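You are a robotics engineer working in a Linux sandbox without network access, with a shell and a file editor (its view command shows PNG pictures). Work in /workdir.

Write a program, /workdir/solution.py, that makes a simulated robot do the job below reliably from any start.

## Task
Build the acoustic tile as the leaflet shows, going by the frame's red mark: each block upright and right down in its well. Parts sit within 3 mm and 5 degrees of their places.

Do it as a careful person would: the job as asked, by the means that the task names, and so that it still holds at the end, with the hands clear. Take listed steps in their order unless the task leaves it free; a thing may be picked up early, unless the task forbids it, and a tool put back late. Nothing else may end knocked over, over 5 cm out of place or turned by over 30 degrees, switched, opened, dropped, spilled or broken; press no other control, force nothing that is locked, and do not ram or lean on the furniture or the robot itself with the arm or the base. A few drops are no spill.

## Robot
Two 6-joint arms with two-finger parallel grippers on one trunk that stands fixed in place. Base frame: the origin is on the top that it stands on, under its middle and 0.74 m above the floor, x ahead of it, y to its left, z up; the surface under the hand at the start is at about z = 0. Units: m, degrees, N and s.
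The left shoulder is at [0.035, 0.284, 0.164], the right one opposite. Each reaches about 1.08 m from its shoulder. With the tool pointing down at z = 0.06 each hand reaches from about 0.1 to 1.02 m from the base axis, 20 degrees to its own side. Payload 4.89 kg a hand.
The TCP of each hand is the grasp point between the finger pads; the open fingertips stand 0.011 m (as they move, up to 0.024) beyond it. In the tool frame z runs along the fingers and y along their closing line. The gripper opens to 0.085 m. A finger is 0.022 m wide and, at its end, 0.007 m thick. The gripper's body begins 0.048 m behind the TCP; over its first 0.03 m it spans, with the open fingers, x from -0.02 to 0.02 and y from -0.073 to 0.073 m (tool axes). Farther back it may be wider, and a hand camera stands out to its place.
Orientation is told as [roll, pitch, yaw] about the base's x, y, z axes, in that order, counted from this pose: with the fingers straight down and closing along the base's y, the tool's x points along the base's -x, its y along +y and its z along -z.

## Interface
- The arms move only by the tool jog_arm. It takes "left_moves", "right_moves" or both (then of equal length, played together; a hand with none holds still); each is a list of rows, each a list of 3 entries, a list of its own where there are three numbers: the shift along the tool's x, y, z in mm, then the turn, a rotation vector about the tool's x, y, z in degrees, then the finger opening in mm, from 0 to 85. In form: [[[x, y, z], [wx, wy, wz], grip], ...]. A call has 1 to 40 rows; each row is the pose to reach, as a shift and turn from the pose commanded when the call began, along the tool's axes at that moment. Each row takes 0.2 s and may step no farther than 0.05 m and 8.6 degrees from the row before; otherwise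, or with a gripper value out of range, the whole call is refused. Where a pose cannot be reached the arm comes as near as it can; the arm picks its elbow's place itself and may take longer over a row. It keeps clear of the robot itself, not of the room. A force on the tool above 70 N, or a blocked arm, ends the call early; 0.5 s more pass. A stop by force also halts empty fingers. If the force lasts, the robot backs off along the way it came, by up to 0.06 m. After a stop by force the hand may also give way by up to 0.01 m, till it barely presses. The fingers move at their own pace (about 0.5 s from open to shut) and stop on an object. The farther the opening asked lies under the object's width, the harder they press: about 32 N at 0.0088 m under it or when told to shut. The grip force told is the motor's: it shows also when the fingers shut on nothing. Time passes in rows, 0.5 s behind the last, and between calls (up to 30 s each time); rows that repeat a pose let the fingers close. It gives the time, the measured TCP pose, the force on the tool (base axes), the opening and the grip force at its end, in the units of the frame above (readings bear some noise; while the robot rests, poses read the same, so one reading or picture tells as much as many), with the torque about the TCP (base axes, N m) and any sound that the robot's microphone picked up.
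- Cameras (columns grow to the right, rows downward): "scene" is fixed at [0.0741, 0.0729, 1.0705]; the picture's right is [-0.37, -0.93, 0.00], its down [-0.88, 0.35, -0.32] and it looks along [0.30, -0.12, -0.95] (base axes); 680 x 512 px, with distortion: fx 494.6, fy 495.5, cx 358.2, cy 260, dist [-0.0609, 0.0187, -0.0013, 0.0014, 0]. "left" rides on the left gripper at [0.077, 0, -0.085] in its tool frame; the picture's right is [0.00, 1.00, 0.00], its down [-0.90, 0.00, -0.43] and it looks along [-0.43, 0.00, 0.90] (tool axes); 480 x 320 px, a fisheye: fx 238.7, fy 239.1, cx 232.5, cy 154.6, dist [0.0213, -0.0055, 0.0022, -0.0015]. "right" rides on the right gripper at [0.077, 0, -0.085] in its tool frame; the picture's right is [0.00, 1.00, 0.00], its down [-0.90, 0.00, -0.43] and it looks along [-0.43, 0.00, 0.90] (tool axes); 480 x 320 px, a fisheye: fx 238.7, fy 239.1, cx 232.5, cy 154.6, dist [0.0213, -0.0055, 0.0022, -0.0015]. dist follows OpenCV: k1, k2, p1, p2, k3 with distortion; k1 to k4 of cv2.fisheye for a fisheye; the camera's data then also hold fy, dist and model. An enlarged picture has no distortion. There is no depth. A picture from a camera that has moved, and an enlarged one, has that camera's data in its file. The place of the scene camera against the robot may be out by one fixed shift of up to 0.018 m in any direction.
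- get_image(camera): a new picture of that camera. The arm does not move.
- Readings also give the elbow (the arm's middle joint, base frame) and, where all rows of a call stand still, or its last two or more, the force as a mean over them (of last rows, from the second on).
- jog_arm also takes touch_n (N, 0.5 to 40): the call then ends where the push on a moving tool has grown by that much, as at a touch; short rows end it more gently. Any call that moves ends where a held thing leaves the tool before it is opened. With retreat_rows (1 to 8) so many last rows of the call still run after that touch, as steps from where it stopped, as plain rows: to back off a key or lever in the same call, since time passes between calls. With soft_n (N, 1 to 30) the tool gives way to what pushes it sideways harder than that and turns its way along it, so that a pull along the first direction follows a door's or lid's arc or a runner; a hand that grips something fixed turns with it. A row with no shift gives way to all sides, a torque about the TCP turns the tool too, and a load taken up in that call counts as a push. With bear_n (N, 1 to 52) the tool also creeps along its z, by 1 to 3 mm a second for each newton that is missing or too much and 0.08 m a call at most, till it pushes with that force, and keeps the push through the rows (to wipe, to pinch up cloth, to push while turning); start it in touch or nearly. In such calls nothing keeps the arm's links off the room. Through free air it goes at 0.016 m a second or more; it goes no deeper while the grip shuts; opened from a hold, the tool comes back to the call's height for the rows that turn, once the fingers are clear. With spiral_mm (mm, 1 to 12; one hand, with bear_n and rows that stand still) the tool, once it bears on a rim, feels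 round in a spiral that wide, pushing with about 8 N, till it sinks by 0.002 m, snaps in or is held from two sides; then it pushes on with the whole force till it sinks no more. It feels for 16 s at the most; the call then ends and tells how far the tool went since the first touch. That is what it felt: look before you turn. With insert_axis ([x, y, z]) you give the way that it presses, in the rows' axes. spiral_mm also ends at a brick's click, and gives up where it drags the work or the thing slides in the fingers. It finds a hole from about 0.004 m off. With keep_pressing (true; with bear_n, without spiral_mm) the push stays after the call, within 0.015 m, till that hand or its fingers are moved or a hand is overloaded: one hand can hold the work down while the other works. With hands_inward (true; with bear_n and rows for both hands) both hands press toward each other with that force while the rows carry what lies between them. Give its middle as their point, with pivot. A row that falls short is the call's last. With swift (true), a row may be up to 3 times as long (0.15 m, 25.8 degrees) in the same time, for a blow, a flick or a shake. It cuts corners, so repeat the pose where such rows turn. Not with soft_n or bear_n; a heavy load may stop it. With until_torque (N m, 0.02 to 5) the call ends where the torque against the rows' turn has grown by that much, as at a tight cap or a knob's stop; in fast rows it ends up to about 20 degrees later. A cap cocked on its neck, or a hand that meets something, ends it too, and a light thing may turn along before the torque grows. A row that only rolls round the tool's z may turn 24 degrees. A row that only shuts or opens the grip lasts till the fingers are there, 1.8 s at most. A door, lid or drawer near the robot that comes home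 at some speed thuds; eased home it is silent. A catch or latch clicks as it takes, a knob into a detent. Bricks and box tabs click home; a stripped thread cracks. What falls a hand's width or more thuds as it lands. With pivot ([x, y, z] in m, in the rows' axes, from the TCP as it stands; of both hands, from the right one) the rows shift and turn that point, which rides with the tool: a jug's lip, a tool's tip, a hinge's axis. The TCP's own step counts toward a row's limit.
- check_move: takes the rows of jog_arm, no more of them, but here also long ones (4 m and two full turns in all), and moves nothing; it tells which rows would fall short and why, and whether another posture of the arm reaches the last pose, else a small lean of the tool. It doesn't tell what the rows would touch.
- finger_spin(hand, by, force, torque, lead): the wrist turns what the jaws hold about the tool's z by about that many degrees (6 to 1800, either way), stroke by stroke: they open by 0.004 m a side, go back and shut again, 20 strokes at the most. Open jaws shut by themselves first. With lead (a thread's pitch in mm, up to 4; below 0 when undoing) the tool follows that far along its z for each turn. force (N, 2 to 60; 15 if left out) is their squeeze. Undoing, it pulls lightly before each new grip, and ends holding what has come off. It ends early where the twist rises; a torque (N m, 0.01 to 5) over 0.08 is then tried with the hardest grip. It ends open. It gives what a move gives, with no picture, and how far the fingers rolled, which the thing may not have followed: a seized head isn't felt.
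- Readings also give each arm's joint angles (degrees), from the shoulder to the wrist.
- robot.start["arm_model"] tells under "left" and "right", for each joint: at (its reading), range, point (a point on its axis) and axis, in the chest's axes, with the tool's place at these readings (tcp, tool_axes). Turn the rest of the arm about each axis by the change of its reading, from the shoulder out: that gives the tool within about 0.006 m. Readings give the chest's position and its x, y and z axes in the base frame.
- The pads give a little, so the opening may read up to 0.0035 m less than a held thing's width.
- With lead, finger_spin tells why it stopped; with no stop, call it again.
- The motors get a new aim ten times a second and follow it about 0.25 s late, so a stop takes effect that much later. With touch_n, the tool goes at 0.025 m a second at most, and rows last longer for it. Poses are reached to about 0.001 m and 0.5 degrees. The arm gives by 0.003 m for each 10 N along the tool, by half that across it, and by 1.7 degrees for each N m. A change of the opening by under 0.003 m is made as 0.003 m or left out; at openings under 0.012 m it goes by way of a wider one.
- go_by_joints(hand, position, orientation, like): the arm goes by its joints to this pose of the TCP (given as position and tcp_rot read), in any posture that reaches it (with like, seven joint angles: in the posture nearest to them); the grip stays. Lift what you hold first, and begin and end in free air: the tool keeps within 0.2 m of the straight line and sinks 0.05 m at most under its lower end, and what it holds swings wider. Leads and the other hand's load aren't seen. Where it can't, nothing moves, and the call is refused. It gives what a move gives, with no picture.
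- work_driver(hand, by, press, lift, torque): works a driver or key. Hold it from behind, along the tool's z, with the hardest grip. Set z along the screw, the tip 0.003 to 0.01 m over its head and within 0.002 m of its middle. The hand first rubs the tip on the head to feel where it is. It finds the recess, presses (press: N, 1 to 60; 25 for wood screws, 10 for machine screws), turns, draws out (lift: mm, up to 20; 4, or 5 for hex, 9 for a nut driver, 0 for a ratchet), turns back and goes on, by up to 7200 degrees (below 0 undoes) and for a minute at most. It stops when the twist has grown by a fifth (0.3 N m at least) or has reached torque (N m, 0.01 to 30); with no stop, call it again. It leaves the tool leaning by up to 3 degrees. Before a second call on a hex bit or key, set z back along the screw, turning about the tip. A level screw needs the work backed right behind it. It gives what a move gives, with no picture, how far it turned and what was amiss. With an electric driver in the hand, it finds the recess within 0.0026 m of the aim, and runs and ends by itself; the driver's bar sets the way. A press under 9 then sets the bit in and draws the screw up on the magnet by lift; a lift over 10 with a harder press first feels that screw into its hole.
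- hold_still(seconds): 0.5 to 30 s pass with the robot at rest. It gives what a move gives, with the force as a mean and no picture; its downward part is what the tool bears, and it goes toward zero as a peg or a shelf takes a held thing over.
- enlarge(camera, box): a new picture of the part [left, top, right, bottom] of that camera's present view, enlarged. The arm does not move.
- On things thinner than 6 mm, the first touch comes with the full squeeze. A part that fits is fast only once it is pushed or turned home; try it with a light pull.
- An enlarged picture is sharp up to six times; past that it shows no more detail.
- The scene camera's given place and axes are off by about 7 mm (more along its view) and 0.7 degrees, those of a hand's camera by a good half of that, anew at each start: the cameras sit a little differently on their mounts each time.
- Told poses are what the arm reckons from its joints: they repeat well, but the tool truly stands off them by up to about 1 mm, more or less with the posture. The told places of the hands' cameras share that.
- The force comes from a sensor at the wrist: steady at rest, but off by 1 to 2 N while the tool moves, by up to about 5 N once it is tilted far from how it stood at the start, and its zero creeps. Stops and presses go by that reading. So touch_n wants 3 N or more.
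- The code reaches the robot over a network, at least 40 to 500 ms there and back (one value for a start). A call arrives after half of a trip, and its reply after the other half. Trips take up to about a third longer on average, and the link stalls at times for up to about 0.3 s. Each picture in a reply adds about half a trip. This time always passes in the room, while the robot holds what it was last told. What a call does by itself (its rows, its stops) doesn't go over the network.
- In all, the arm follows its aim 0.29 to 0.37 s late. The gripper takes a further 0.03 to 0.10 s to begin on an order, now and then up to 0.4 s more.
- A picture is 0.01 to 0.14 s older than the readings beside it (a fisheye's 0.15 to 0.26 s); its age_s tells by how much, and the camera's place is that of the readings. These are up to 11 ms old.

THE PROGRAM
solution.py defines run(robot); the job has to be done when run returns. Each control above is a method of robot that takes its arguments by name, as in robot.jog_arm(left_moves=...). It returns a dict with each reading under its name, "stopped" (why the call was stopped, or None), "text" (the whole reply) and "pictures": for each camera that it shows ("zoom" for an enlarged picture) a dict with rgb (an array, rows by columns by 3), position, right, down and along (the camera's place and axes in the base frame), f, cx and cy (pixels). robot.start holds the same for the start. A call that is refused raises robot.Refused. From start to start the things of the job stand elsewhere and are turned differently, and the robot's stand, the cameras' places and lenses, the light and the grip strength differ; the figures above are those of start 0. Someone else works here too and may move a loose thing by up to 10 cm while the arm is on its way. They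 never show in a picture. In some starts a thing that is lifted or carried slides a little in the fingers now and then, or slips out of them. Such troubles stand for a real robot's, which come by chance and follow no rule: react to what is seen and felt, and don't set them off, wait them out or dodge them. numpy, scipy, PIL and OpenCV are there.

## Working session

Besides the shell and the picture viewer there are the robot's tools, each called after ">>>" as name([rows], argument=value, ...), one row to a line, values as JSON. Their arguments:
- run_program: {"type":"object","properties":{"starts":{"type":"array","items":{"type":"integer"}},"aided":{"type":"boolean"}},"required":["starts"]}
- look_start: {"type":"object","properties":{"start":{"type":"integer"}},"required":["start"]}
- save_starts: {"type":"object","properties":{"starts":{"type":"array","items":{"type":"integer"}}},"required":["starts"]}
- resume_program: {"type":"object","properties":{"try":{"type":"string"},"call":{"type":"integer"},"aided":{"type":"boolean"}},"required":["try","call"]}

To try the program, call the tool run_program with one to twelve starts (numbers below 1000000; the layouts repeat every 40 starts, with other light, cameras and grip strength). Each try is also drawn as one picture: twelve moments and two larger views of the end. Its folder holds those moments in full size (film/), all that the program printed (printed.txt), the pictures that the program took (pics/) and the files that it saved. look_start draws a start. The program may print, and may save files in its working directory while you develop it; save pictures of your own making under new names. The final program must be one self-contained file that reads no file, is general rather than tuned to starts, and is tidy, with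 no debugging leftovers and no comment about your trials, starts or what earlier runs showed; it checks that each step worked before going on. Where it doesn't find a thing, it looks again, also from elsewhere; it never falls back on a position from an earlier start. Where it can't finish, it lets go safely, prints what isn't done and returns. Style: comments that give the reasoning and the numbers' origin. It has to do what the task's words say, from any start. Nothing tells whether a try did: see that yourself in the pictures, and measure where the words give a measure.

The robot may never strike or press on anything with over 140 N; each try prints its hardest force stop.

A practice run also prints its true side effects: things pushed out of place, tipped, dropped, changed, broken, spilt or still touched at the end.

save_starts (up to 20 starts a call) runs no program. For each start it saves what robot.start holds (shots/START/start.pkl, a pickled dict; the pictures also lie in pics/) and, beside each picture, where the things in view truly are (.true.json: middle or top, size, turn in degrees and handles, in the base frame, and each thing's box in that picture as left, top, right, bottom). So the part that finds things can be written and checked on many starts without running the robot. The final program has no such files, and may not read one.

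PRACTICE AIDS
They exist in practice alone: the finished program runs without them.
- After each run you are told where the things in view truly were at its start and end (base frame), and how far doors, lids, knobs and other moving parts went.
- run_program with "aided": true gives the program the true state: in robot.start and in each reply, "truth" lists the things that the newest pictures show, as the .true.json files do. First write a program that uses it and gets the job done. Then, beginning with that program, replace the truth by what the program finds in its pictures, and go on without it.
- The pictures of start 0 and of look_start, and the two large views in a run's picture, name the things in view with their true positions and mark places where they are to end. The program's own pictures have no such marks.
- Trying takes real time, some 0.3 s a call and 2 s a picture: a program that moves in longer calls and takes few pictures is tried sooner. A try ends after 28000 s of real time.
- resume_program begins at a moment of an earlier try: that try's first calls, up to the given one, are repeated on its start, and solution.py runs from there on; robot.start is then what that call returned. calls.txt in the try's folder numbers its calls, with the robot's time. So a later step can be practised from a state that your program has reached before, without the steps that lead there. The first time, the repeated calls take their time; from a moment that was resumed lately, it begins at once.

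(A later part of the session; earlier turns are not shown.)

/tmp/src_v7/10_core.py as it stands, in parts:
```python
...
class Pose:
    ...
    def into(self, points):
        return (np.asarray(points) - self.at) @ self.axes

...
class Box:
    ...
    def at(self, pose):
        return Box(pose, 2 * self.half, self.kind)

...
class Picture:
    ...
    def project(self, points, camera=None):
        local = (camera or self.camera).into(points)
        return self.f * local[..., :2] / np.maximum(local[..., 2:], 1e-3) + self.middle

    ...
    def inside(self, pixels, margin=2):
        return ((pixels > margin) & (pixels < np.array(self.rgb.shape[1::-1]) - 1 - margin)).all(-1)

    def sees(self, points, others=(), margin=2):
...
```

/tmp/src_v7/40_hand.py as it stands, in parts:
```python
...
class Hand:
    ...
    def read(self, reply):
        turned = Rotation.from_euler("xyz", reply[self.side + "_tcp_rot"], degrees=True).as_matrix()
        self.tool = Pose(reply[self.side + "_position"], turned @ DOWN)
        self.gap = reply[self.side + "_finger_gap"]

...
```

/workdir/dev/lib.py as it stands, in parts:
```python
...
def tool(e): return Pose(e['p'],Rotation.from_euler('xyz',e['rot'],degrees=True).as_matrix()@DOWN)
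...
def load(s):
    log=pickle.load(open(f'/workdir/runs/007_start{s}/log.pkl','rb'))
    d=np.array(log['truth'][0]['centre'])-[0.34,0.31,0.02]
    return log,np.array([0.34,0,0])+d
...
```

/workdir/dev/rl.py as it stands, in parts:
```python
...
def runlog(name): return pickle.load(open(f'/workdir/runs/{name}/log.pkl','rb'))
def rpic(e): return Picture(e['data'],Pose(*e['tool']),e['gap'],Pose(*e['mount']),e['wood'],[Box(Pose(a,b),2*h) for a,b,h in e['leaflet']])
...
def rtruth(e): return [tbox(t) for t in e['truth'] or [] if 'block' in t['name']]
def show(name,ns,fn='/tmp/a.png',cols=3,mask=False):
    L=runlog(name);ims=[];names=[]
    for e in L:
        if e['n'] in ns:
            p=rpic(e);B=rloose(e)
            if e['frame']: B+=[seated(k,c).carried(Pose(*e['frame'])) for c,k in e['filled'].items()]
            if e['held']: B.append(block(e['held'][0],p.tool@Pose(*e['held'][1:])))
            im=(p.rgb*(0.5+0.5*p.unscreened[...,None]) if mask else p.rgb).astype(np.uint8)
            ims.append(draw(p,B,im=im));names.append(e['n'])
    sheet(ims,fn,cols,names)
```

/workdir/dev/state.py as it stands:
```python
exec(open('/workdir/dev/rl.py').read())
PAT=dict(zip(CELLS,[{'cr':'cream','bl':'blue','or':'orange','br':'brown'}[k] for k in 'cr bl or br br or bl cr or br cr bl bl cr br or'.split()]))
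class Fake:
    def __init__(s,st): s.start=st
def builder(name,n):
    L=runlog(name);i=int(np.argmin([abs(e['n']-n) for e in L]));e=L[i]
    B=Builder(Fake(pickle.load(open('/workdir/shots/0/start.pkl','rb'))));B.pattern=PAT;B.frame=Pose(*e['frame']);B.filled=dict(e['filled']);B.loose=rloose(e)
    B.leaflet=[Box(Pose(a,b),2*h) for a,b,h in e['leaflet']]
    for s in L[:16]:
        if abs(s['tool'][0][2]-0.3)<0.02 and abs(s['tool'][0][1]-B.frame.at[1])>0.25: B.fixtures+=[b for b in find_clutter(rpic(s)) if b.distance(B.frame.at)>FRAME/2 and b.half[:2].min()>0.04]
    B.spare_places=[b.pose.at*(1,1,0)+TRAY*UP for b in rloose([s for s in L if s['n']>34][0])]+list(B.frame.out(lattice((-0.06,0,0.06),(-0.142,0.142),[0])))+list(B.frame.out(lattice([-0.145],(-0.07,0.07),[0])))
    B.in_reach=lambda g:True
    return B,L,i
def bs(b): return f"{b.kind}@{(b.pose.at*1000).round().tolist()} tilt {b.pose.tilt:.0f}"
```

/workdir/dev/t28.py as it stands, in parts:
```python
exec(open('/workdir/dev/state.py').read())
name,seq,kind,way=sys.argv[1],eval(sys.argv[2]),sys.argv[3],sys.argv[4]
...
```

>>> run_program(starts=[39,100,103,106,109,112,115,118,121,124,127,130], aided=true)

```text
start 39: the program ran to its end; ended at 698 s after 442 calls; force stops 0; side effects: none; picture: runs/016_start39/film.png
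truly, at the start (base frame, m): cream block middle [0.34, 0.31, 0.02], turned -85.0 degrees; cream block middle [0.263, 0.39, 0.02], turned -90.0 degrees; cream block middle [0.34, -0.23, 0.02], turned -84.0 degrees; cream block middle [0.263, -0.39, 0.02], turned -95.0 degrees; orange block middle [0.34, 0.39, 0.03], turned -89.0 degrees; orange block middle [0.263, 0.23, 0.03], turned -92.0 degrees; orange block middle [0.34, -0.39, 0.03], turned -86.0 degrees; orange block middle [0.263, -0.23, 0.03], turned -94.0 degrees; blue block middle [0.417, 0.31, 0.04], turned -86.0 degrees; blue block middle [0.34, 0.23, 0.04], turned -89.0 degrees; blue block middle [0.417, -0.23, 0.04], turned -85.0 degrees; blue block middle [0.34, -0.31, 0.04], turned -90.0 degrees; brown block middle [0.417, 0.39, 0.05], turned -91.0 degrees; brown block middle [0.417, 0.23, 0.05], turned -87.0 degrees; brown block middle [0.417, -0.31, 0.05], turned -84.0 degrees; brown block middle [0.417, -0.39, 0.05], turned -92.0 degrees
truly, at the end (base frame, m): cream block middle [0.318, 0.067, 0.031], turned -89.0 degrees; cream block middle [0.363, 0.023, 0.031], turned -1.0 degrees; cream block middle [0.407, -0.022, 0.031], turned -89.0 degrees; cream block middle [0.273, -0.066, 0.031], turned -91.0 degrees; orange block middle [0.407, 0.067, 0.041], turned -90.0 degrees; orange block middle [0.273, 0.022, 0.041], turned -90.0 degrees; orange block middle [0.318, -0.022, 0.041], turned -90.0 degrees; orange block middle [0.362, -0.066, 0.041], turned -89.0 degrees; blue block middle [0.318, 0.022, 0.051], turned -90.0 degrees; blue block middle [0.363, 0.067, 0.051], turned -89.0 degrees; blue block middle [0.273, -0.021, 0.051], turned -89.0 degrees; blue block middle [0.407, -0.067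, 0.051], turned -90.0 degrees; brown block middle [0.274, 0.067, 0.061], turned -90.0 degrees; brown block middle [0.407, 0.022, 0.061], turned -90.0 degrees; brown block middle [0.362, -0.022, 0.061], turned -90.0 degrees; brown block middle [0.317, -0.066, 0.061], turned -89.0 degrees
The tile is built: all 16 blocks were seen upright and right down in their wells.

start 100: the program ran to its end; ended at 1067 s after 682 calls; force stops 0; side effects: none; picture: runs/016_start100/film.png
truly, at the start (base frame, m): cream block middle [0.34, 0.26, 0.02], turned -85.0 degrees; cream block middle [0.263, 0.34, 0.02], turned -90.0 degrees; cream block middle [0.34, -0.28, 0.02], turned -84.0 degrees; cream block middle [0.263, -0.44, 0.02], turned -95.0 degrees; orange block middle [0.34, 0.34, 0.03], turned -89.0 degrees; orange block middle [0.263, 0.18, 0.03], turned -92.0 degrees; orange block middle [0.34, -0.44, 0.03], turned -86.0 degrees; orange block middle [0.263, -0.28, 0.03], turned -94.0 degrees; blue block middle [0.417, 0.26, 0.04], turned -86.0 degrees; blue block middle [0.34, 0.18, 0.04], turned -89.0 degrees; blue block middle [0.417, -0.28, 0.04], turned -85.0 degrees; blue block middle [0.34, -0.36, 0.04], turned -90.0 degrees; brown block middle [0.417, 0.34, 0.05], turned -91.0 degrees; brown block middle [0.417, 0.18, 0.05], turned -87.0 degrees; brown block middle [0.417, -0.36, 0.05], turned -84.0 degrees; brown block middle [0.417, -0.44, 0.05], turned -92.0 degrees
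truly, at the end (base frame, m): cream block middle [0.363, -0.028, 0.031], turned -90.0 degrees; cream block middle [0.318, 0.017, 0.031], turned -90.0 degrees; cream block middle [0.273, -0.117, 0.031], turned -90.0 degrees; cream block middle [0.407, -0.072, 0.031], turned -91.0 degrees; orange block middle [0.407, 0.016, 0.041], turned -90.0 degrees; orange block middle [0.274, -0.028, 0.041], turned -90.0 degrees; orange block middle [0.318, -0.072, 0.041], turned -90.0 degrees; orange block middle [0.363, -0.117, 0.041], turned -90.0 degrees; blue block middle [0.318, -0.028, 0.051], turned -90.0 degrees; blue block middle [0.362, 0.016, 0.051], turned -91.0 degrees; blue block middle [0.274, -0.073, 0.051], turned -90.0 degrees; blue block middle [0.406, -0.117, 0.051], turned -90.0 degrees; brown block middle [0.273, 0.017, 0.061], turned -90.0 degrees; brown block middle [0.407, -0.028, 0.061], turned -91.0 degrees; brown block middle [0.363, -0.073, 0.061], turned 0.0 degrees; brown block middle [0.318, -0.118, 0.061], turned -90.0 degrees
The tile is built: all 16 blocks were seen upright and right down in their wells.

start 103: the program ran to its end; ended at 782 s after 431 calls; force stops 0; side effects: none; picture: runs/016_start103/film.png
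truly, at the start (base frame, m): cream block middle [0.34, 0.31, 0.02], turned -85.0 degrees; cream block middle [0.263, 0.39, 0.02], turned -90.0 degrees; cream block middle [0.34, -0.23, 0.02], turned -84.0 degrees; cream block middle [0.263, -0.39, 0.02], turned -95.0 degrees; orange block middle [0.34, 0.39, 0.03], turned -89.0 degrees; orange block middle [0.263, 0.23, 0.03], turned -91.0 degrees; orange block middle [0.34, -0.39, 0.03], turned -86.0 degrees; orange block middle [0.263, -0.23, 0.03], turned -94.0 degrees; blue block middle [0.417, 0.31, 0.04], turned -86.0 degrees; blue block middle [0.34, 0.23, 0.04], turned -89.0 degrees; blue block middle [0.417, -0.23, 0.04], turned -85.0 degrees; blue block middle [0.34, -0.31, 0.04], turned -90.0 degrees; brown block middle [0.417, 0.39, 0.05], turned -91.0 degrees; brown block middle [0.417, 0.23, 0.05], turned -87.0 degrees; brown block middle [0.417, -0.31, 0.05], turned -84.0 degrees; brown block middle [0.417, -0.39, 0.05], turned -92.0 degrees
truly, at the end (base frame, m): cream block middle [0.363, 0.022, 0.031], turned -90.0 degrees; cream block middle [0.318, 0.067, 0.031], turned -91.0 degrees; cream block middle [0.407, -0.023, 0.031], turned -90.0 degrees; cream block middle [0.273, -0.067, 0.031], turned -90.0 degrees; orange block middle [0.407, 0.066, 0.041], turned -90.0 degrees; orange block middle [0.274, 0.022, 0.041], turned -90.0 degrees; orange block middle [0.318, -0.022, 0.041], turned -91.0 degrees; orange block middle [0.363, -0.067, 0.041], turned -90.0 degrees; blue block middle [0.318, 0.023, 0.051], turned -90.0 degrees; blue block middle [0.362, 0.067, 0.051], turned 0.0 degrees; blue block middle [0.274, -0.022, 0.051], turned -90.0 degrees; blue block middle [0.407, -0.067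, 0.051], turned -91.0 degrees; brown block middle [0.273, 0.066, 0.061], turned -90.0 degrees; brown block middle [0.407, 0.023, 0.061], turned -90.0 degrees; brown block middle [0.363, -0.022, 0.061], turned -90.0 degrees; brown block middle [0.318, -0.066, 0.061], turned -90.0 degrees
The tile is built: all 16 blocks were seen upright and right down in their wells.

start 106: the program ran to its end; ended at 1164 s after 600 calls; force stops 0; side effects: none; picture: runs/016_start106/film.png
truly, at the start (base frame, m): cream block middle [0.34, 0.26, 0.02], turned -85.0 degrees; cream block middle [0.263, 0.34, 0.02], turned -90.0 degrees; cream block middle [0.34, -0.28, 0.02], turned -84.0 degrees; cream block middle [0.263, -0.44, 0.02], turned -95.0 degrees; orange block middle [0.34, 0.34, 0.03], turned -89.0 degrees; orange block middle [0.263, 0.18, 0.03], turned -91.0 degrees; orange block middle [0.34, -0.44, 0.03], turned -86.0 degrees; orange block middle [0.263, -0.28, 0.03], turned -94.0 degrees; blue block middle [0.417, 0.26, 0.04], turned -86.0 degrees; blue block middle [0.34, 0.18, 0.04], turned -89.0 degrees; blue block middle [0.417, -0.28, 0.04], turned -85.0 degrees; blue block middle [0.34, -0.36, 0.04], turned -90.0 degrees; brown block middle [0.417, 0.34, 0.05], turned -91.0 degrees; brown block middle [0.417, 0.18, 0.05], turned -87.0 degrees; brown block middle [0.417, -0.36, 0.05], turned -84.0 degrees; brown block middle [0.417, -0.44, 0.05], turned -92.0 degrees
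truly, at the end (base frame, m): cream block middle [0.363, -0.027, 0.031], turned -90.0 degrees; cream block middle [0.318, 0.017, 0.031], turned -89.0 degrees; cream block middle [0.406, -0.073, 0.031], turned -90.0 degrees; cream block middle [0.273, -0.116, 0.031], turned -90.0 degrees; orange block middle [0.406, 0.016, 0.041], turned -90.0 degrees; orange block middle [0.273, -0.028, 0.041], turned -90.0 degrees; orange block middle [0.317, -0.072, 0.041], turned -90.0 degrees; orange block middle [0.362, -0.117, 0.041], turned -90.0 degrees; blue block middle [0.318, -0.028, 0.051], turned 180.0 degrees; blue block middle [0.363, 0.016, 0.051], turned -90.0 degrees; blue block middle [0.273, -0.072, 0.051], turned -90.0 degrees; blue block middle [0.407, -0.116, 0.051], turned -91.0 degrees; brown block middle [0.273, 0.017, 0.061], turned -90.0 degrees; brown block middle [0.407, -0.028, 0.061], turned -91.0 degrees; brown block middle [0.362, -0.072, 0.061], turned -90.0 degrees; brown block middle [0.317, -0.116, 0.061], turned -90.0 degrees
The tile is built: all 16 blocks were seen upright and right down in their wells.

start 109: the program ran to its end; ended at 1504 s after 802 calls; force stops 0; side effects: none; picture: runs/016_start109/film.png
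truly, at the start (base frame, m): cream block middle [0.34, 0.31, 0.02], turned -85.0 degrees; cream block middle [0.263, 0.39, 0.02], turned -90.0 degrees; cream block middle [0.34, -0.23, 0.02], turned -84.0 degrees; cream block middle [0.263, -0.39, 0.02], turned -95.0 degrees; orange block middle [0.34, 0.39, 0.03], turned -89.0 degrees; orange block middle [0.263, 0.23, 0.03], turned -92.0 degrees; orange block middle [0.34, -0.39, 0.03], turned -86.0 degrees; orange block middle [0.263, -0.23, 0.03], turned -94.0 degrees; blue block middle [0.417, 0.31, 0.04], turned -86.0 degrees; blue block middle [0.34, 0.23, 0.04], turned -89.0 degrees; blue block middle [0.417, -0.23, 0.04], turned -85.0 degrees; blue block middle [0.34, -0.31, 0.04], turned -90.0 degrees; brown block middle [0.417, 0.39, 0.05], turned -91.0 degrees; brown block middle [0.417, 0.23, 0.05], turned -87.0 degrees; brown block middle [0.417, -0.31, 0.05], turned -84.0 degrees; brown block middle [0.417, -0.39, 0.05], turned -92.0 degrees
truly, at the end (base frame, m): cream block middle [0.363, 0.023, 0.031], turned -90.0 degrees; cream block middle [0.319, 0.066, 0.031], turned -90.0 degrees; cream block middle [0.407, -0.022, 0.031], turned -90.0 degrees; cream block middle [0.274, -0.067, 0.031], turned -91.0 degrees; orange block middle [0.318, -0.022, 0.041], turned -89.0 degrees; orange block middle [0.407, 0.066, 0.041], turned -90.0 degrees; orange block middle [0.274, 0.022, 0.041], turned -90.0 degrees; orange block middle [0.363, -0.067, 0.041], turned -90.0 degrees; blue block middle [0.163, 0.333, 0.02], turned 169.0 degrees; blue block middle [0.363, 0.066, 0.051], turned -91.0 degrees; blue block middle [0.274, -0.022, 0.051], turned -90.0 degrees; blue block middle [0.407, -0.067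, 0.051], turned -90.0 degrees; brown block middle [0.417, 0.39, 0.05], turned -91.0 degrees; brown block middle [0.417, 0.23, 0.05], turned -87.0 degrees; brown block middle [0.417, -0.31, 0.05], turned -84.0 degrees; brown block middle [0.417, -0.39, 0.05], turned -92.0 degrees
Traceback (most recent call last):
  File "solution.py", line 1478, in run
    try: _run(_Robot(robot))
         ~~~~^^^^^^^^^^^^^^^
  File "solution.py", line 1394, in run
    builder.build()
    ~~~~~~~~~~~~~^^
  File "solution.py", line 1371, in build
    self.search()
    ~~~~~~~~~~~^^
  File "solution.py", line 1439, in new
    t = _time.process_time(); out = old(*a, **k); _ST["dt"] = _time.process_time() - t
                                    ~~~^^^^^^^^^
  File "solution.py", line 1087, in search
    picture = self.view(hand, at, yaw)
  File "solution.py", line 965, in view
    if hand.may_reach(pose) and self.travel(hand, pose, check=True):
                                ~~~~~~~~~~~^^^^^^^^^^^^^^^^^^^^^^^^
  File "solution.py", line 952, in travel
    return (not check or hand.can_follow(path)) and hand.follow(path + [goal])    # a still row, for a picture
                                                    ~~~~~~~~~~~^^^^^^^^^^^^^^^
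  File "solution.py", line 1495, in _slip
    if not _plan.pop("armed", False): return _follow(h, path, opening, **k)
                                             ~~~~~~~^^^^^^^^^^^^^^^^^^^^^^^
  File "solution.py", line 1439, in new
    t = _time.process_time(); out = old(*a, **k); _ST["dt"] = _time.process_time() - t
                                    ~~~^^^^^^^^^
  File "solution.py", line 815, in follow
    reply = self.robot.jog_arm(**self.rows(part), **options)
  File "solution.py", line 1425, in f
    if _ST["clock"] > _ST.get("limit", 1000): raise RuntimeError("DEV ABORT")
                                              ^^^^^^^^^^^^^^^^^^^^^^^^^^^^^^^
RuntimeError: DEV ABORT

start 112: the program ran to its end; ended at 694 s after 428 calls; force stops 0; side effects: none; picture: runs/016_start112/film.png
truly, at the start (base frame, m): cream block middle [0.34, 0.31, 0.02], turned -85.0 degrees; cream block middle [0.263, 0.39, 0.02], turned -90.0 degrees; cream block middle [0.34, -0.23, 0.02], turned -84.0 degrees; cream block middle [0.263, -0.39, 0.02], turned -95.0 degrees; orange block middle [0.34, 0.39, 0.03], turned -89.0 degrees; orange block middle [0.263, 0.23, 0.03], turned -91.0 degrees; orange block middle [0.34, -0.39, 0.03], turned -86.0 degrees; orange block middle [0.263, -0.23, 0.03], turned -94.0 degrees; blue block middle [0.417, 0.31, 0.04], turned -86.0 degrees; blue block middle [0.34, 0.23, 0.04], turned -89.0 degrees; blue block middle [0.417, -0.23, 0.04], turned -85.0 degrees; blue block middle [0.34, -0.31, 0.04], turned -90.0 degrees; brown block middle [0.424, 0.415, 0.05], turned -168.0 degrees; brown block middle [0.417, 0.23, 0.05], turned -87.0 degrees; brown block middle [0.417, -0.31, 0.05], turned -84.0 degrees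; brown block middle [0.417, -0.39, 0.05], turned -92.0 degrees
truly, at the end (base frame, m): cream block middle [0.318, 0.066, 0.031], turned -90.0 degrees; cream block middle [0.362, 0.022, 0.031], turned -90.0 degrees; cream block middle [0.406, -0.023, 0.031], turned -91.0 degrees; cream block middle [0.273, -0.067, 0.031], turned -92.0 degrees; orange block middle [0.406, 0.066, 0.041], turned -90.0 degrees; orange block middle [0.273, 0.022, 0.041], turned -90.0 degrees; orange block middle [0.317, -0.022, 0.041], turned 0.0 degrees; orange block middle [0.362, -0.067, 0.041], turned -90.0 degrees; blue block middle [0.363, 0.066, 0.051], turned -90.0 degrees; blue block middle [0.318, 0.021, 0.051], turned -90.0 degrees; blue block middle [0.273, -0.023, 0.051], turned -91.0 degrees; blue block middle [0.406, -0.067, 0.051], turned -90.0 degrees; brown block middle [0.273, 0.066, 0.061], turned -180.0 degrees; brown block middle [0.406, 0.021, 0.061], turned 180.0 degrees; brown block middle [0.318, -0.067, 0.061], turned -90.0 degrees; brown block middle [0.363, -0.023, 0.061], turned -90.0 degrees
The tile is built: all 16 blocks were seen upright and right down in their wells.

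start 115: the program ran to its end; ended at 690 s after 412 calls; force stops 0; side effects: none; picture: runs/016_start115/film.png
truly, at the start (base frame, m): cream block middle [0.34, 0.31, 0.02], turned -85.0 degrees; cream block middle [0.263, 0.39, 0.02], turned -90.0 degrees; cream block middle [0.34, -0.23, 0.02], turned -84.0 degrees; cream block middle [0.263, -0.39, 0.02], turned -95.0 degrees; orange block middle [0.34, 0.39, 0.03], turned -89.0 degrees; orange block middle [0.263, 0.23, 0.03], turned -92.0 degrees; orange block middle [0.34, -0.39, 0.03], turned -86.0 degrees; orange block middle [0.263, -0.23, 0.03], turned -94.0 degrees; blue block middle [0.417, 0.31, 0.04], turned -86.0 degrees; blue block middle [0.34, 0.23, 0.04], turned -89.0 degrees; blue block middle [0.417, -0.23, 0.04], turned -85.0 degrees; blue block middle [0.34, -0.31, 0.04], turned -90.0 degrees; brown block middle [0.433, 0.383, 0.05], turned 160.0 degrees; brown block middle [0.417, 0.23, 0.05], turned -87.0 degrees; brown block middle [0.417, -0.31, 0.05], turned -84.0 degrees; brown block middle [0.417, -0.39, 0.05], turned -92.0 degrees
truly, at the end (base frame, m): cream block middle [0.318, 0.067, 0.031], turned -90.0 degrees; cream block middle [0.362, 0.023, 0.031], turned -91.0 degrees; cream block middle [0.407, -0.022, 0.031], turned -90.0 degrees; cream block middle [0.273, -0.066, 0.031], turned -91.0 degrees; orange block middle [0.407, 0.067, 0.041], turned -91.0 degrees; orange block middle [0.273, 0.023, 0.041], turned -90.0 degrees; orange block middle [0.318, -0.022, 0.041], turned -90.0 degrees; orange block middle [0.362, -0.066, 0.041], turned -90.0 degrees; blue block middle [0.362, 0.067, 0.051], turned -91.0 degrees; blue block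 middle [0.318, 0.023, 0.051], turned -91.0 degrees; blue block middle [0.273, -0.021, 0.051], turned -90.0 degrees; blue block middle [0.407, -0.066, 0.051], turned -90.0 degrees; brown block middle [0.273, 0.068, 0.061], turned 180.0 degrees; brown block middle [0.406, 0.023, 0.061], turned -90.0 degrees; brown block middle [0.317, -0.066, 0.061], turned -90.0 degrees; brown block middle [0.362, -0.022, 0.061], turned -90.0 degrees
The tile is built: all 16 blocks were seen upright and right down in their wells.

start 118: the program ran to its end; ended at 985 s after 479 calls; force stops 0; side effects: none; picture: runs/016_start118/film.png
truly, at the start (base frame, m): cream block middle [0.34, 0.41, 0.02], turned -85.0 degrees; cream block middle [0.263, 0.49, 0.02], turned -90.0 degrees; cream block middle [0.34, -0.13, 0.02], turned -84.0 degrees; cream block middle [0.263, -0.29, 0.02], turned -95.0 degrees; orange block middle [0.34, 0.49, 0.03], turned -89.0 degrees; orange block middle [0.263, 0.33, 0.03], turned -92.0 degrees; orange block middle [0.34, -0.29, 0.03], turned -86.0 degrees; orange block middle [0.263, -0.13, 0.03], turned -94.0 degrees; blue block middle [0.417, 0.41, 0.04], turned -86.0 degrees; blue block middle [0.34, 0.33, 0.04], turned -89.0 degrees; blue block middle [0.417, -0.13, 0.04], turned -85.0 degrees; blue block middle [0.34, -0.21, 0.04], turned -90.0 degrees; brown block middle [0.417, 0.49, 0.05], turned -91.0 degrees; brown block middle [0.417, 0.33, 0.05], turned -87.0 degrees; brown block middle [0.417, -0.21, 0.05], turned -84.0 degrees; brown block middle [0.417, -0.29, 0.05], turned -92.0 degrees
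truly, at the end (base frame, m): cream block middle [0.318, 0.167, 0.031], turned -90.0 degrees; cream block middle [0.363, 0.122, 0.031], turned -90.0 degrees; cream block middle [0.407, 0.077, 0.031], turned -90.0 degrees; cream block middle [0.274, 0.033, 0.031], turned -90.0 degrees; orange block middle [0.407, 0.166, 0.041], turned -90.0 degrees; orange block middle [0.273, 0.121, 0.041], turned -90.0 degrees; orange block middle [0.317, 0.077, 0.041], turned -91.0 degrees; orange block middle [0.363, 0.033, 0.041], turned -90.0 degrees; blue block middle [0.318, 0.122, 0.051], turned -91.0 degrees; blue block middle [0.363, 0.167, 0.051], turned -90.0 degrees; blue block middle [0.274, 0.077, 0.051], turned -91.0 degrees; blue block middle [0.407, 0.033, 0.051], turned -90.0 degrees; brown block middle [0.274, 0.166, 0.061], turned -90.0 degrees; brown block middle [0.407, 0.122, 0.061], turned -90.0 degrees; brown block middle [0.318, 0.034, 0.061], turned -90.0 degrees; brown block middle [0.363, 0.078, 0.061], turned 180.0 degrees
The tile is built: all 16 blocks were seen upright and right down in their wells.

start 121: the program ran to its end; ended at 971 s after 476 calls; force stops 0; side effects: none; picture: runs/016_start121/film.png
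truly, at the start (base frame, m): cream block middle [0.34, 0.36, 0.02], turned -85.0 degrees; cream block middle [0.263, 0.44, 0.02], turned -90.0 degrees; cream block middle [0.34, -0.18, 0.02], turned -84.0 degrees; cream block middle [0.263, -0.34, 0.02], turned -95.0 degrees; orange block middle [0.34, 0.44, 0.03], turned -89.0 degrees; orange block middle [0.263, 0.28, 0.03], turned -91.0 degrees; orange block middle [0.34, -0.34, 0.03], turned -86.0 degrees; orange block middle [0.263, -0.18, 0.03], turned -94.0 degrees; blue block middle [0.417, 0.36, 0.04], turned -86.0 degrees; blue block middle [0.34, 0.28, 0.04], turned -89.0 degrees; blue block middle [0.417, -0.18, 0.04], turned -85.0 degrees; blue block middle [0.34, -0.26, 0.04], turned -90.0 degrees; brown block middle [0.431, 0.445, 0.05], turned 75.0 degrees; brown block middle [0.417, 0.28, 0.05], turned -87.0 degrees; brown block middle [0.417, -0.26, 0.05], turned -84.0 degrees; brown block middle [0.417, -0.34, 0.05], turned -92.0 degrees
truly, at the end (base frame, m): cream block middle [0.318, 0.117, 0.031], turned -91.0 degrees; cream block middle [0.362, 0.072, 0.031], turned -90.0 degrees; cream block middle [0.406, 0.028, 0.031], turned -90.0 degrees; cream block middle [0.273, -0.017, 0.031], turned -90.0 degrees; orange block middle [0.407, 0.116, 0.041], turned -91.0 degrees; orange block middle [0.273, 0.072, 0.041], turned -90.0 degrees; orange block middle [0.318, 0.028, 0.041], turned -91.0 degrees; orange block middle [0.362, -0.017, 0.041], turned -90.0 degrees; blue block middle [0.318, 0.072, 0.051], turned -91.0 degrees; blue block middle [0.362, 0.116, 0.051], turned -90.0 degrees; blue block middle [0.407, -0.017, 0.051], turned -91.0 degrees; blue block middle [0.273, 0.027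, 0.051], turned 90.0 degrees; brown block middle [0.273, 0.116, 0.061], turned 90.0 degrees; brown block middle [0.407, 0.072, 0.061], turned -91.0 degrees; brown block middle [0.318, -0.017, 0.061], turned -90.0 degrees; brown block middle [0.362, 0.027, 0.061], turned -90.0 degrees
The tile is built: all 16 blocks were seen upright and right down in their wells.

start 124: the program ran to its end; ended at 670 s after 420 calls; force stops 0; side effects: none; picture: runs/016_start124/film.png
truly, at the start (base frame, m): cream block middle [0.34, 0.26, 0.02], turned -85.0 degrees; cream block middle [0.263, 0.34, 0.02], turned -90.0 degrees; cream block middle [0.34, -0.28, 0.02], turned -84.0 degrees; cream block middle [0.263, -0.44, 0.02], turned -95.0 degrees; orange block middle [0.34, 0.34, 0.03], turned -89.0 degrees; orange block middle [0.263, 0.18, 0.03], turned -92.0 degrees; orange block middle [0.34, -0.44, 0.03], turned -86.0 degrees; orange block middle [0.263, -0.28, 0.03], turned -94.0 degrees; blue block middle [0.417, 0.26, 0.04], turned -86.0 degrees; blue block middle [0.34, 0.18, 0.04], turned -89.0 degrees; blue block middle [0.417, -0.28, 0.04], turned -85.0 degrees; blue block middle [0.34, -0.36, 0.04], turned -90.0 degrees; brown block middle [0.417, 0.34, 0.05], turned -91.0 degrees; brown block middle [0.417, 0.18, 0.05], turned -87.0 degrees; brown block middle [0.417, -0.36, 0.05], turned -84.0 degrees; brown block middle [0.417, -0.44, 0.05], turned -92.0 degrees
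truly, at the end (base frame, m): cream block middle [0.318, 0.017, 0.031], turned 179.0 degrees; cream block middle [0.362, -0.027, 0.031], turned -90.0 degrees; cream block middle [0.407, -0.072, 0.031], turned -90.0 degrees; cream block middle [0.273, -0.117, 0.031], turned -91.0 degrees; orange block middle [0.407, 0.017, 0.041], turned -90.0 degrees; orange block middle [0.274, -0.028, 0.041], turned -91.0 degrees; orange block middle [0.318, -0.073, 0.041], turned -91.0 degrees; orange block middle [0.362, -0.117, 0.041], turned -89.0 degrees; blue block middle [0.318, -0.028, 0.051], turned -91.0 degrees; blue block middle [0.362, 0.016, 0.051], turned -90.0 degrees; blue block middle [0.407, -0.116, 0.051], turned -90.0 degrees; blue block middle [0.274, -0.072, 0.051], turned -90.0 degrees; brown block middle [0.273, 0.016, 0.061], turned -90.0 degrees; brown block middle [0.406, -0.027, 0.061], turned -90.0 degrees; brown block middle [0.318, -0.117, 0.061], turned -90.0 degrees; brown block middle [0.362, -0.072, 0.061], turned -91.0 degrees
The tile is built: all 16 blocks were seen upright and right down in their wells.

start 127: the program ran to its end; ended at 642 s after 386 calls; force stops 0; side effects: none; picture: runs/016_start127/film.png
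truly, at the start (base frame, m): cream block middle [0.34, 0.41, 0.02], turned -85.0 degrees; cream block middle [0.263, 0.49, 0.02], turned -90.0 degrees; cream block middle [0.34, -0.13, 0.02], turned -84.0 degrees; cream block middle [0.263, -0.29, 0.02], turned -95.0 degrees; orange block middle [0.34, 0.49, 0.03], turned -89.0 degrees; orange block middle [0.263, 0.33, 0.03], turned -91.0 degrees; orange block middle [0.34, -0.29, 0.03], turned -86.0 degrees; orange block middle [0.263, -0.13, 0.03], turned -94.0 degrees; blue block middle [0.417, 0.41, 0.04], turned -86.0 degrees; blue block middle [0.34, 0.33, 0.04], turned -89.0 degrees; blue block middle [0.417, -0.13, 0.04], turned -85.0 degrees; blue block middle [0.34, -0.21, 0.04], turned -90.0 degrees; brown block middle [0.417, 0.49, 0.05], turned -91.0 degrees; brown block middle [0.417, 0.33, 0.05], turned -87.0 degrees; brown block middle [0.417, -0.21, 0.05], turned -84.0 degrees; brown block middle [0.417, -0.29, 0.05], turned -92.0 degrees
truly, at the end (base frame, m): cream block middle [0.318, 0.166, 0.031], turned -90.0 degrees; cream block middle [0.363, 0.122, 0.031], turned -89.0 degrees; cream block middle [0.407, 0.078, 0.031], turned -91.0 degrees; cream block middle [0.273, 0.034, 0.031], turned -91.0 degrees; orange block middle [0.406, 0.166, 0.041], turned -90.0 degrees; orange block middle [0.273, 0.122, 0.041], turned -91.0 degrees; orange block middle [0.318, 0.078, 0.041], turned -90.0 degrees; orange block middle [0.362, 0.033, 0.041], turned -91.0 degrees; blue block middle [0.317, 0.123, 0.051], turned -90.0 degrees; blue block middle [0.362, 0.166, 0.051], turned -90.0 degrees; blue block middle [0.273, 0.078, 0.051], turned -90.0 degrees; blue block middle [0.407, 0.033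, 0.051], turned -91.0 degrees; brown block middle [0.273, 0.166, 0.061], turned -90.0 degrees; brown block middle [0.406, 0.122, 0.061], turned -90.0 degrees; brown block middle [0.317, 0.034, 0.061], turned -90.0 degrees; brown block middle [0.362, 0.078, 0.061], turned -91.0 degrees
The tile is built: all 16 blocks were seen upright and right down in their wells.

start 130: the program ran to its end; ended at 789 s after 431 calls; force stops 0; side effects: none; picture: runs/016_start130/film.png
truly, at the start (base frame, m): cream block middle [0.34, 0.31, 0.02], turned -85.0 degrees; cream block middle [0.263, 0.39, 0.02], turned -90.0 degrees; cream block middle [0.34, -0.23, 0.02], turned -84.0 degrees; cream block middle [0.263, -0.39, 0.02], turned -95.0 degrees; orange block middle [0.34, 0.39, 0.03], turned -89.0 degrees; orange block middle [0.263, 0.23, 0.03], turned -92.0 degrees; orange block middle [0.34, -0.39, 0.03], turned -86.0 degrees; orange block middle [0.263, -0.23, 0.03], turned -94.0 degrees; blue block middle [0.417, 0.31, 0.04], turned -86.0 degrees; blue block middle [0.34, 0.23, 0.04], turned -89.0 degrees; blue block middle [0.417, -0.23, 0.04], turned -85.0 degrees; blue block middle [0.34, -0.31, 0.04], turned -90.0 degrees; brown block middle [0.435, 0.408, 0.05], turned -156.0 degrees; brown block middle [0.417, 0.23, 0.05], turned -87.0 degrees; brown block middle [0.417, -0.31, 0.05], turned -84.0 degrees; brown block middle [0.417, -0.39, 0.05], turned -92.0 degrees
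truly, at the end (base frame, m): cream block middle [0.318, 0.066, 0.031], turned -90.0 degrees; cream block middle [0.363, 0.021, 0.031], turned -90.0 degrees; cream block middle [0.406, -0.023, 0.031], turned -91.0 degrees; cream block middle [0.273, -0.067, 0.031], turned -91.0 degrees; orange block middle [0.407, 0.066, 0.041], turned -90.0 degrees; orange block middle [0.274, 0.021, 0.041], turned -90.0 degrees; orange block middle [0.318, -0.023, 0.041], turned -91.0 degrees; orange block middle [0.362, -0.067, 0.041], turned -89.0 degrees; blue block middle [0.318, 0.021, 0.051], turned -90.0 degrees; blue block middle [0.363, 0.066, 0.051], turned -89.0 degrees; blue block middle [0.274, -0.023, 0.051], turned -91.0 degrees; blue block middle [0.406, -0.068, 0.051], turned -1.0 degrees; brown block middle [0.273, 0.066, 0.061], turned 180.0 degrees; brown block middle [0.407, 0.021, 0.061], turned 90.0 degrees; brown block middle [0.318, -0.068, 0.061], turned -90.0 degrees; brown block middle [0.362, -0.024, 0.061], turned -90.0 degrees
The tile is built: all 16 blocks were seen upright and right down in their wells.
```

```bash
cd /workdir && grep -n "FORCED" runs/016_start109/dbg.txt; awk '/FORCED SLIP/{c++} c>=3' runs/016_start109/dbg.txt | grep -v "discover . [0-9.]*s \[\] \[\]" | cut -c1-200 | head -70
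```

```text
14:[ 108.6 #65] FORCED SLIP at [340.7, 310.2, 91.4] cream
45:[ 249.4 #152] FORCED SLIP at [317.2, -22.2, 146.0] orange
81:[ 415.0 #250] FORCED SLIP at [324.0, 39.9, 197.6] blue
[ 415.0 #250] FORCED SLIP at [324.0, 39.9, 197.6] blue
[ 415.9 #251]   SLIPPED [318.3, 21.4, 186.4]
[ 415.9 #251] SEARCH ['blue'] [0.3183 0.0214 0.1864]
[ 536.8 #309] check: right hand would fall short: row 13 (row 13: joint 6 at its end (1 is at the shoulder); short by 0.001 m and 72.0 degrees; another posture of the arm reaches the last pos
[ 668.1 #369] check: left hand would fall short: row 13 (row 13: joint 6 at its end (1 is at the shoulder); short by 0.001 m and 158.0 degrees; another posture of the arm reaches the last pos
[ 728.6 #400] SEARCHED, missing ['blue']
[ 728.6 #401] plan  0.2s right blue@[339.7, -309.8, 40.0] tilt0.0 yaw0 cost 1.4 tilt 0 yaw 0 open 56 held [0.0, 0.0, 29.6]
[ 743.1 #408]   picked 0.0399
[ 746.8 #411]   held moved [-0.1, -0.5, -0.4] turn 0.1 merit 1.00 in tool [-0.1, -0.5, 29.7] ERR[-0.6, -0.2, -0.3] truetilt 0
[ 746.8 #411]   frame [339.9, 0.4, 0.4] -0.1 share 0.94 seen 110.21891272468685
[ 753.9 #414]   lowered [-0.1, -0.5, -0.1] 0.2 [-0.8, 0.6, 0.7] 0.0399
[ 757.2 #417]   let go; (3, 0)  filled 10 loose 5 MISSING ['blue']
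[ 757.2 #418] plan  0.3s right blue@[416.2, -229.7, 40.1] tilt0.0 yaw4 cost 2.0 tilt 0 yaw 4 open 56 held [0.0, 0.0, 41.1]
[ 767.9 #425]   picked 0.0399
[ 771.6 #428]   held moved [-0.2, -0.3, 0.4] turn 0.1 merit 1.00 in tool [0.6, -0.3, 42.6] ERR[-0.6, -0.3, -0.5] truetilt 0
[ 771.6 #428]   frame [339.7, -0.0, 0.0] -0.3 share 0.91 seen 60.39515712358514
[ 780.7 #433]   lowered [0.4, 0.3, -0.6] 0.1 [-1.3, -0.5, -0.3] 0.0399
[ 783.8 #436]   let go; (0, 1)  filled 11 loose 4 MISSING ['blue']
[ 783.8 #436] SEARCH ['blue'] [ 0.27327937 -0.02158232  0.05036207]
[ 790.6 #443] check: right hand would fall short: row 13 (row 13: joint 6 at its end (1 is at the shoulder); short by 0.001 m and 49.0 degrees; another posture of the arm reaches the last pos
[ 801.2 #450] check: right hand would fall short: row 13 (row 13: joint 6 at its end (1 is at the shoulder); short by 0.002 m and 44.0 degrees; another posture of the arm reaches the last pos
[ 811.9 #457] check: right hand would fall short: row 13 (row 13: joint 6 at its end (1 is at the shoulder); short by 0.002 m and 71.0 degrees; another posture of the arm reaches the last pos
[ 922.1 #508] check: right hand would fall short: row 13 (row 13: joint 6 at its end (1 is at the shoulder); short by 0.001 m and 124.0 degrees; another posture of the arm reaches the last po
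[ 953.8 #526] check: left hand would fall short: row 13 (row 13: joint 6 at its end (1 is at the shoulder); short by 0.001 m and 123.0 degrees; another posture of the arm reaches the last pos
[1025.5 #565] check: left hand would fall short: row 13 (row 13: joint 6 at its end (1 is at the shoulder); short by 0.001 m and 158.0 degrees; another posture of the arm reaches the last pos
[1036.1 #572] check: left hand would fall short: row 13 (row 13: joint 6 at its end (1 is at the shoulder); short by 0.002 m and 136.0 degrees; another posture of the arm reaches the last pos
[1036.1 #572] SEARCHED, missing ['blue']
[1036.1 #572] SEARCH ['blue'] [ 0.27327937 -0.02158232  0.05036207]
[1162.7 #632] check: right hand would fall short: row 13 (row 13: joint 6 at its end (1 is at the shoulder); short by 0.002 m and 82.0 degrees; another posture of the arm reaches the last pos
[1243.5 #672] check: left hand would fall short: row 13 (row 13: joint 6 at its end (1 is at the shoulder); short by 0.001 m and 123.0 degrees; another posture of the arm reaches the last pos
[1255.3 #679] check: left hand would fall short: row 13 (row 13: joint 6 at its end (1 is at the shoulder); short by 0.002 m and 111.0 degrees; another posture of the arm reaches the last pos
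[1268.2 #687] check: right hand would fall short: row 13 (row 13: joint 6 at its end (1 is at the shoulder); short by 0.001 m and 158.0 degrees; another posture of the arm reaches the last po
[1299.4 #705] check: left hand would fall short: row 13 (row 13: joint 6 at its end (1 is at the shoulder); short by 0.001 m and 158.0 degrees; another posture of the arm reaches the last pos
[1317.8 #715] SEARCHED, missing ['blue']
[1317.8 #715] SEARCH ['blue'] [ 0.27327937 -0.02158232  0.05036207]
[1375.9 #743] check: right hand would fall short: row 13 (row 13: joint 6 at its end (1 is at the shoulder); short by 0.001 m and 72.0 degrees; another posture of the arm reaches the last pos
[1414.0 #761] check: left hand would fall short: row 13 (row 13: joint 6 at its end (1 is at the shoulder); short by 0.001 m and 72.0 degrees; another posture of the arm reaches the last pose
[1504.3 #802] real 2597 cpu 259
```

```bash
cd /workdir && cat dev/odd.py | head -30; for s in 100 106 118 121; do echo == $s; grep -c . runs/016_start$s/dbg.txt;  grep -c "plan" runs/016_start$s/dbg.txt; grep -c "SEARCH " runs/016_start$s/dbg.txt; tail -1 runs/016_start$s/dbg.txt; done
```

```text
import sys,re,glob,os
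for d in sorted(sum([glob.glob(f'/workdir/runs/{a}*') for a in sys.argv[1:]],[])):
    fn=d+'/dbg.txt' if os.path.exists(d+'/dbg.txt') else d+'/printed.txt'
    print('==',d.split('/')[-1]);prev=''
    for l in open(fn):
        l=l.rstrip();odd=any(k in l for k in ('GONE','SEARCH [','SLIP','FAILED','ASIDE','STOP','SHORT','None','Trace','Error','Not fin','SOUND','discover','would fall'))
        m=re.search(r'lowered \[(.*?), (.*?), (.*?)\]',l)
        if m and (abs(float(m[3]))>3 or max(abs(float(m[1])),abs(float(m[2])))>1.2): odd=True
        m=re.search(r'held moved \[(.*?)\] turn (\S+) merit (\S+).*ERR\[(.*?)\]',l)
        if m and (max(abs(float(v)) for v in m[1].split(','))>2.5 or float(m[2])>1.8 or float(m[3])<0.72 or max(abs(float(v)) for v in m[4].split(','))>2.5): odd=True
        m=re.search(r'share (\S+) seen (\d+)',l)
        if m and (float(m[1])<0.8 or int(m[2])<25): odd=True
        m=re.search(r'filled (\d+)',l)
        if m:
            if m[1]==prev: odd=True
            prev=m[1]
        if 'survey' in l and 'survey 16 missing [] cr bl or br br or bl cr or br cr bl bl cr br or clutter 1' not in l: odd=True
        if odd: print(l.replace('the force on the tool changed by as much as was asked; the commanded pose now lies on the row','touch')[:200])
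== 100
509
27
8
[1067.3 #682] real 1954 cpu 125
== 106
217
30
7
[1163.5 #600] real 2003 cpu 87
== 118
169
23
5
[ 985.2 #479] real 1831 cpu 72
== 121
179
25
8
[ 971.2 #476] real 1667 cpu 76
```

```bash
cd /workdir && cat dev/rl.py; cat > dev/t29.py <<'E'
exec(open('/workdir/dev/state.py').read())
from PIL import Image
L=runlog('016_start109');T=np.array([0.163,0.333,0.02]);ims=[]
for e in L:
    if 250<e['n']<401:
        p=rpic(e);px=p.project(T)
        if p.inside(px,20) and np.linalg.norm(p.camera.at[:2]-T[:2])<0.35:
            print(e['n'],e['side'],p.tool.at.round(2),px.round(),p.sees(T[None]));im=p.rgb.astype(np.uint8).copy()
            cv2.putText(im,str(e['n']),(5,20),0,0.7,(255,0,0),2);ims.append(im)
ims=ims[:6]
while len(ims)%2: ims.append(ims[0]*0)
Image.fromarray(np.vstack([np.hstack(ims[i:i+2]) for i in range(0,len(ims),2)])).save('/tmp/a.png')
E
python3 dev/t29.py
```

```text
exec(open('/workdir/dev/lib.py').read())
def runlog(name): return pickle.load(open(f'/workdir/runs/{name}/log.pkl','rb'))
def rpic(e): return Picture(e['data'],Pose(*e['tool']),e['gap'],Pose(*e['mount']),e['wood'],[Box(Pose(a,b),2*h) for a,b,h in e['leaflet']])
def rloose(e): return [block(k,Pose(a,b)) for k,a,b in e['loose']]
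def rtruth(e): return [tbox(t) for t in e['truth'] or [] if 'block' in t['name']]
def show(name,ns,fn='/tmp/a.png',cols=3,mask=False):
    L=runlog(name);ims=[];names=[]
    for e in L:
        if e['n'] in ns:
            p=rpic(e);B=rloose(e)
            if e['frame']: B+=[seated(k,c).carried(Pose(*e['frame'])) for c,k in e['filled'].items()]
            if e['held']: B.append(block(e['held'][0],p.tool@Pose(*e['held'][1:])))
            im=(p.rgb*(0.5+0.5*p.unscreened[...,None]) if mask else p.rgb).astype(np.uint8)
            ims.append(draw(p,B,im=im));names.append(e['n'])
    sheet(ims,fn,cols,names)
284 left [0.24 0.2  0.21] [340. 217.] [ True]
287 left [0.24 0.2  0.21] [152. 155.] [ True]
291 left [0.24 0.2  0.21] [273. 364.] [ True]
323 left [0.3  0.4  0.21] [160. 148.] [ True]
326 left [0.3  0.4  0.21] [130. 326.] [ True]
330 left [0.3  0.4  0.21] [341. 224.] [ True]
```

View /tmp/a.png

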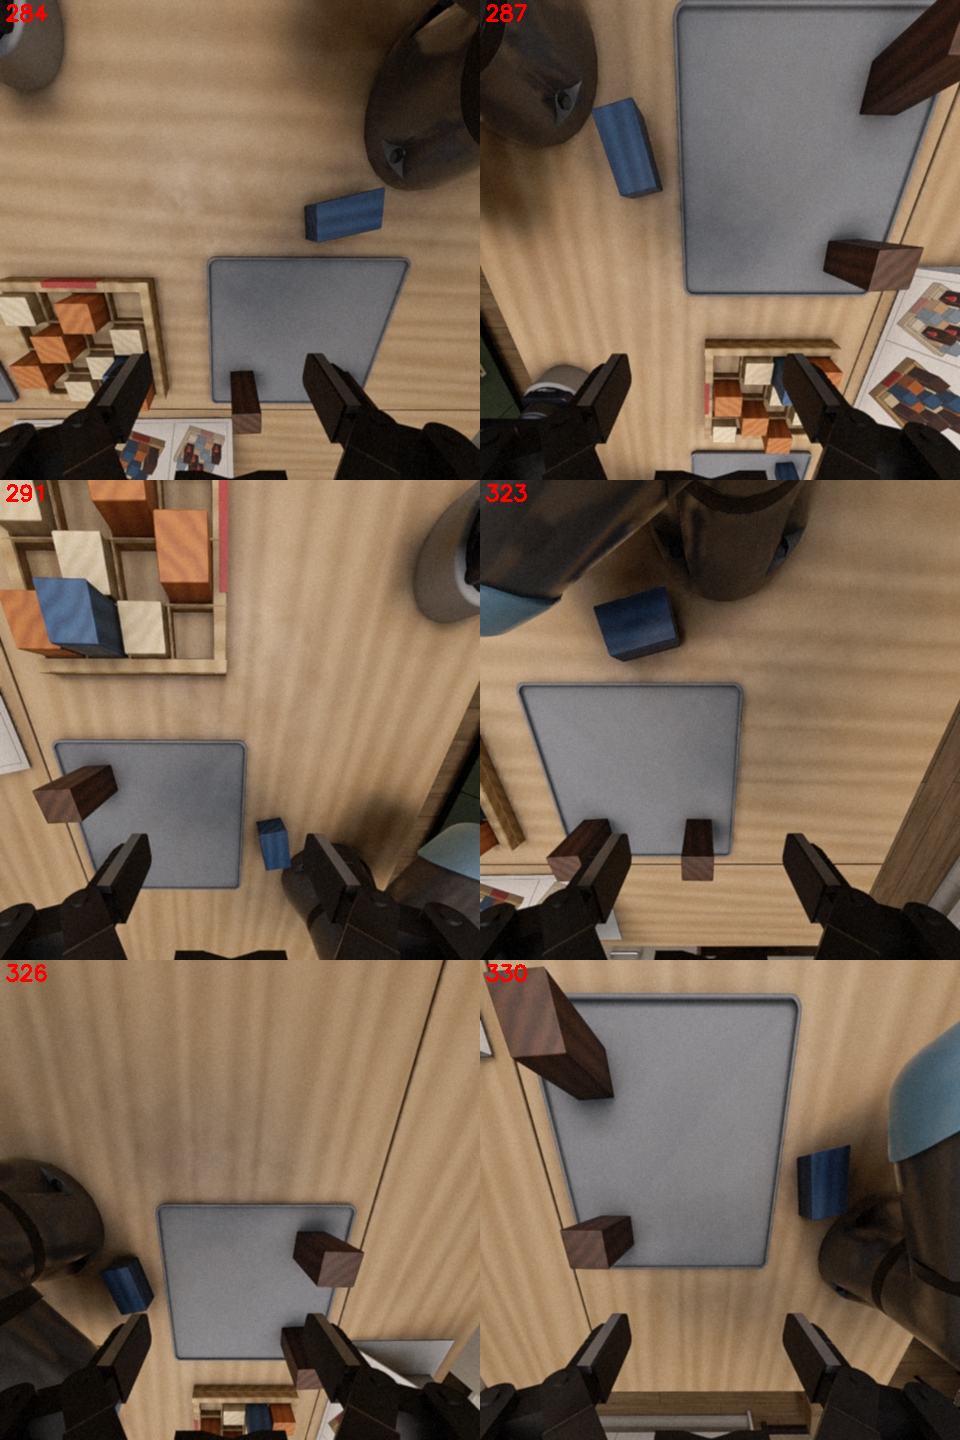

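```bash
cd /workdir && cat > dev/t30.py <<'E'
exec(open('/workdir/dev/state.py').read())
from PIL import Image
L=runlog('016_start109');ims=[]
for e in L:
    if e['n'] in (284,287,326,330,291,323):
        p=rpic(e);im=np.ascontiguousarray(p.rgb*1.5).clip(0,255).astype(np.uint8)
        a=np.linspace(0,2*np.pi,60)
        for c,r,z,col in (((0.06,0.42),0.095,0,(255,0,0)),((0.06,0.42),0.075,0.1,(0,255,0)),((0.05,0),0.045,0.0,(255,0,0)),((0.05,0),0.03,0.1,(0,255,0))):
            P=np.c_[c[0]+r*np.cos(a),c[1]+r*np.sin(a),a*0+z]
            if (p.camera.into(P)[:,2]>0.02).all(): cv2.polylines(im,[p.project(P).round().astype(np.int32)],True,col,1)
        cv2.putText(im,str(e['n']),(5,20),0,0.7,(255,0,0),2);ims.append(im)
Image.fromarray(np.vstack([np.hstack(ims[i:i+3]) for i in range(0,len(ims),3)])).save('/tmp/a.png')
E
python3 dev/t30.py; python3 -c "
import pickle;s=pickle.load(open('/workdir/shots/0/start.pkl','rb'));print(s['arm_model']['left'])"
```

```text
{'at': [10.62, 2.06, 0.0, 99.73, 101.76, 89.97, 10.6], 'range': [[-170.0, 170.0], [-95.0, 112.0], [0.0, 0.0], [2.0, 164.0], [-66.0, 273.0], [-170.0, 170.0], [-175.0, 175.0]], 'point': [[0.06, 0.42, 0.0], [0.0346, 0.2844, 0.0], [0.0346, 0.2844, 0.0], [0.0737, 0.4103, 0.4248], [0.4509, 0.3396, 0.3447], [0.4275, 0.2147, 0.3447], [0.5257, 0.1962, 0.2446]], 'axis': [[0.0, 0.0, -1.0], [0.1844, 0.9829, 0.0], [0.0, 0.0, 0.0], [0.1844, 0.9829, 0.0], [-0.1844, -0.9829, 0.0], [0.9829, -0.1844, -0.0005], [0.0006, 0.0005, 1.0]], 'slides': [False, False, False, False, False, False, False], 'tcp': [0.5256, 0.1962, 0.1026], 'tool_axes': [[-1.0, 0.0003, 0.0006], [0.0003, 1.0, -0.0005], [-0.0006, -0.0005, -1.0]]}
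```

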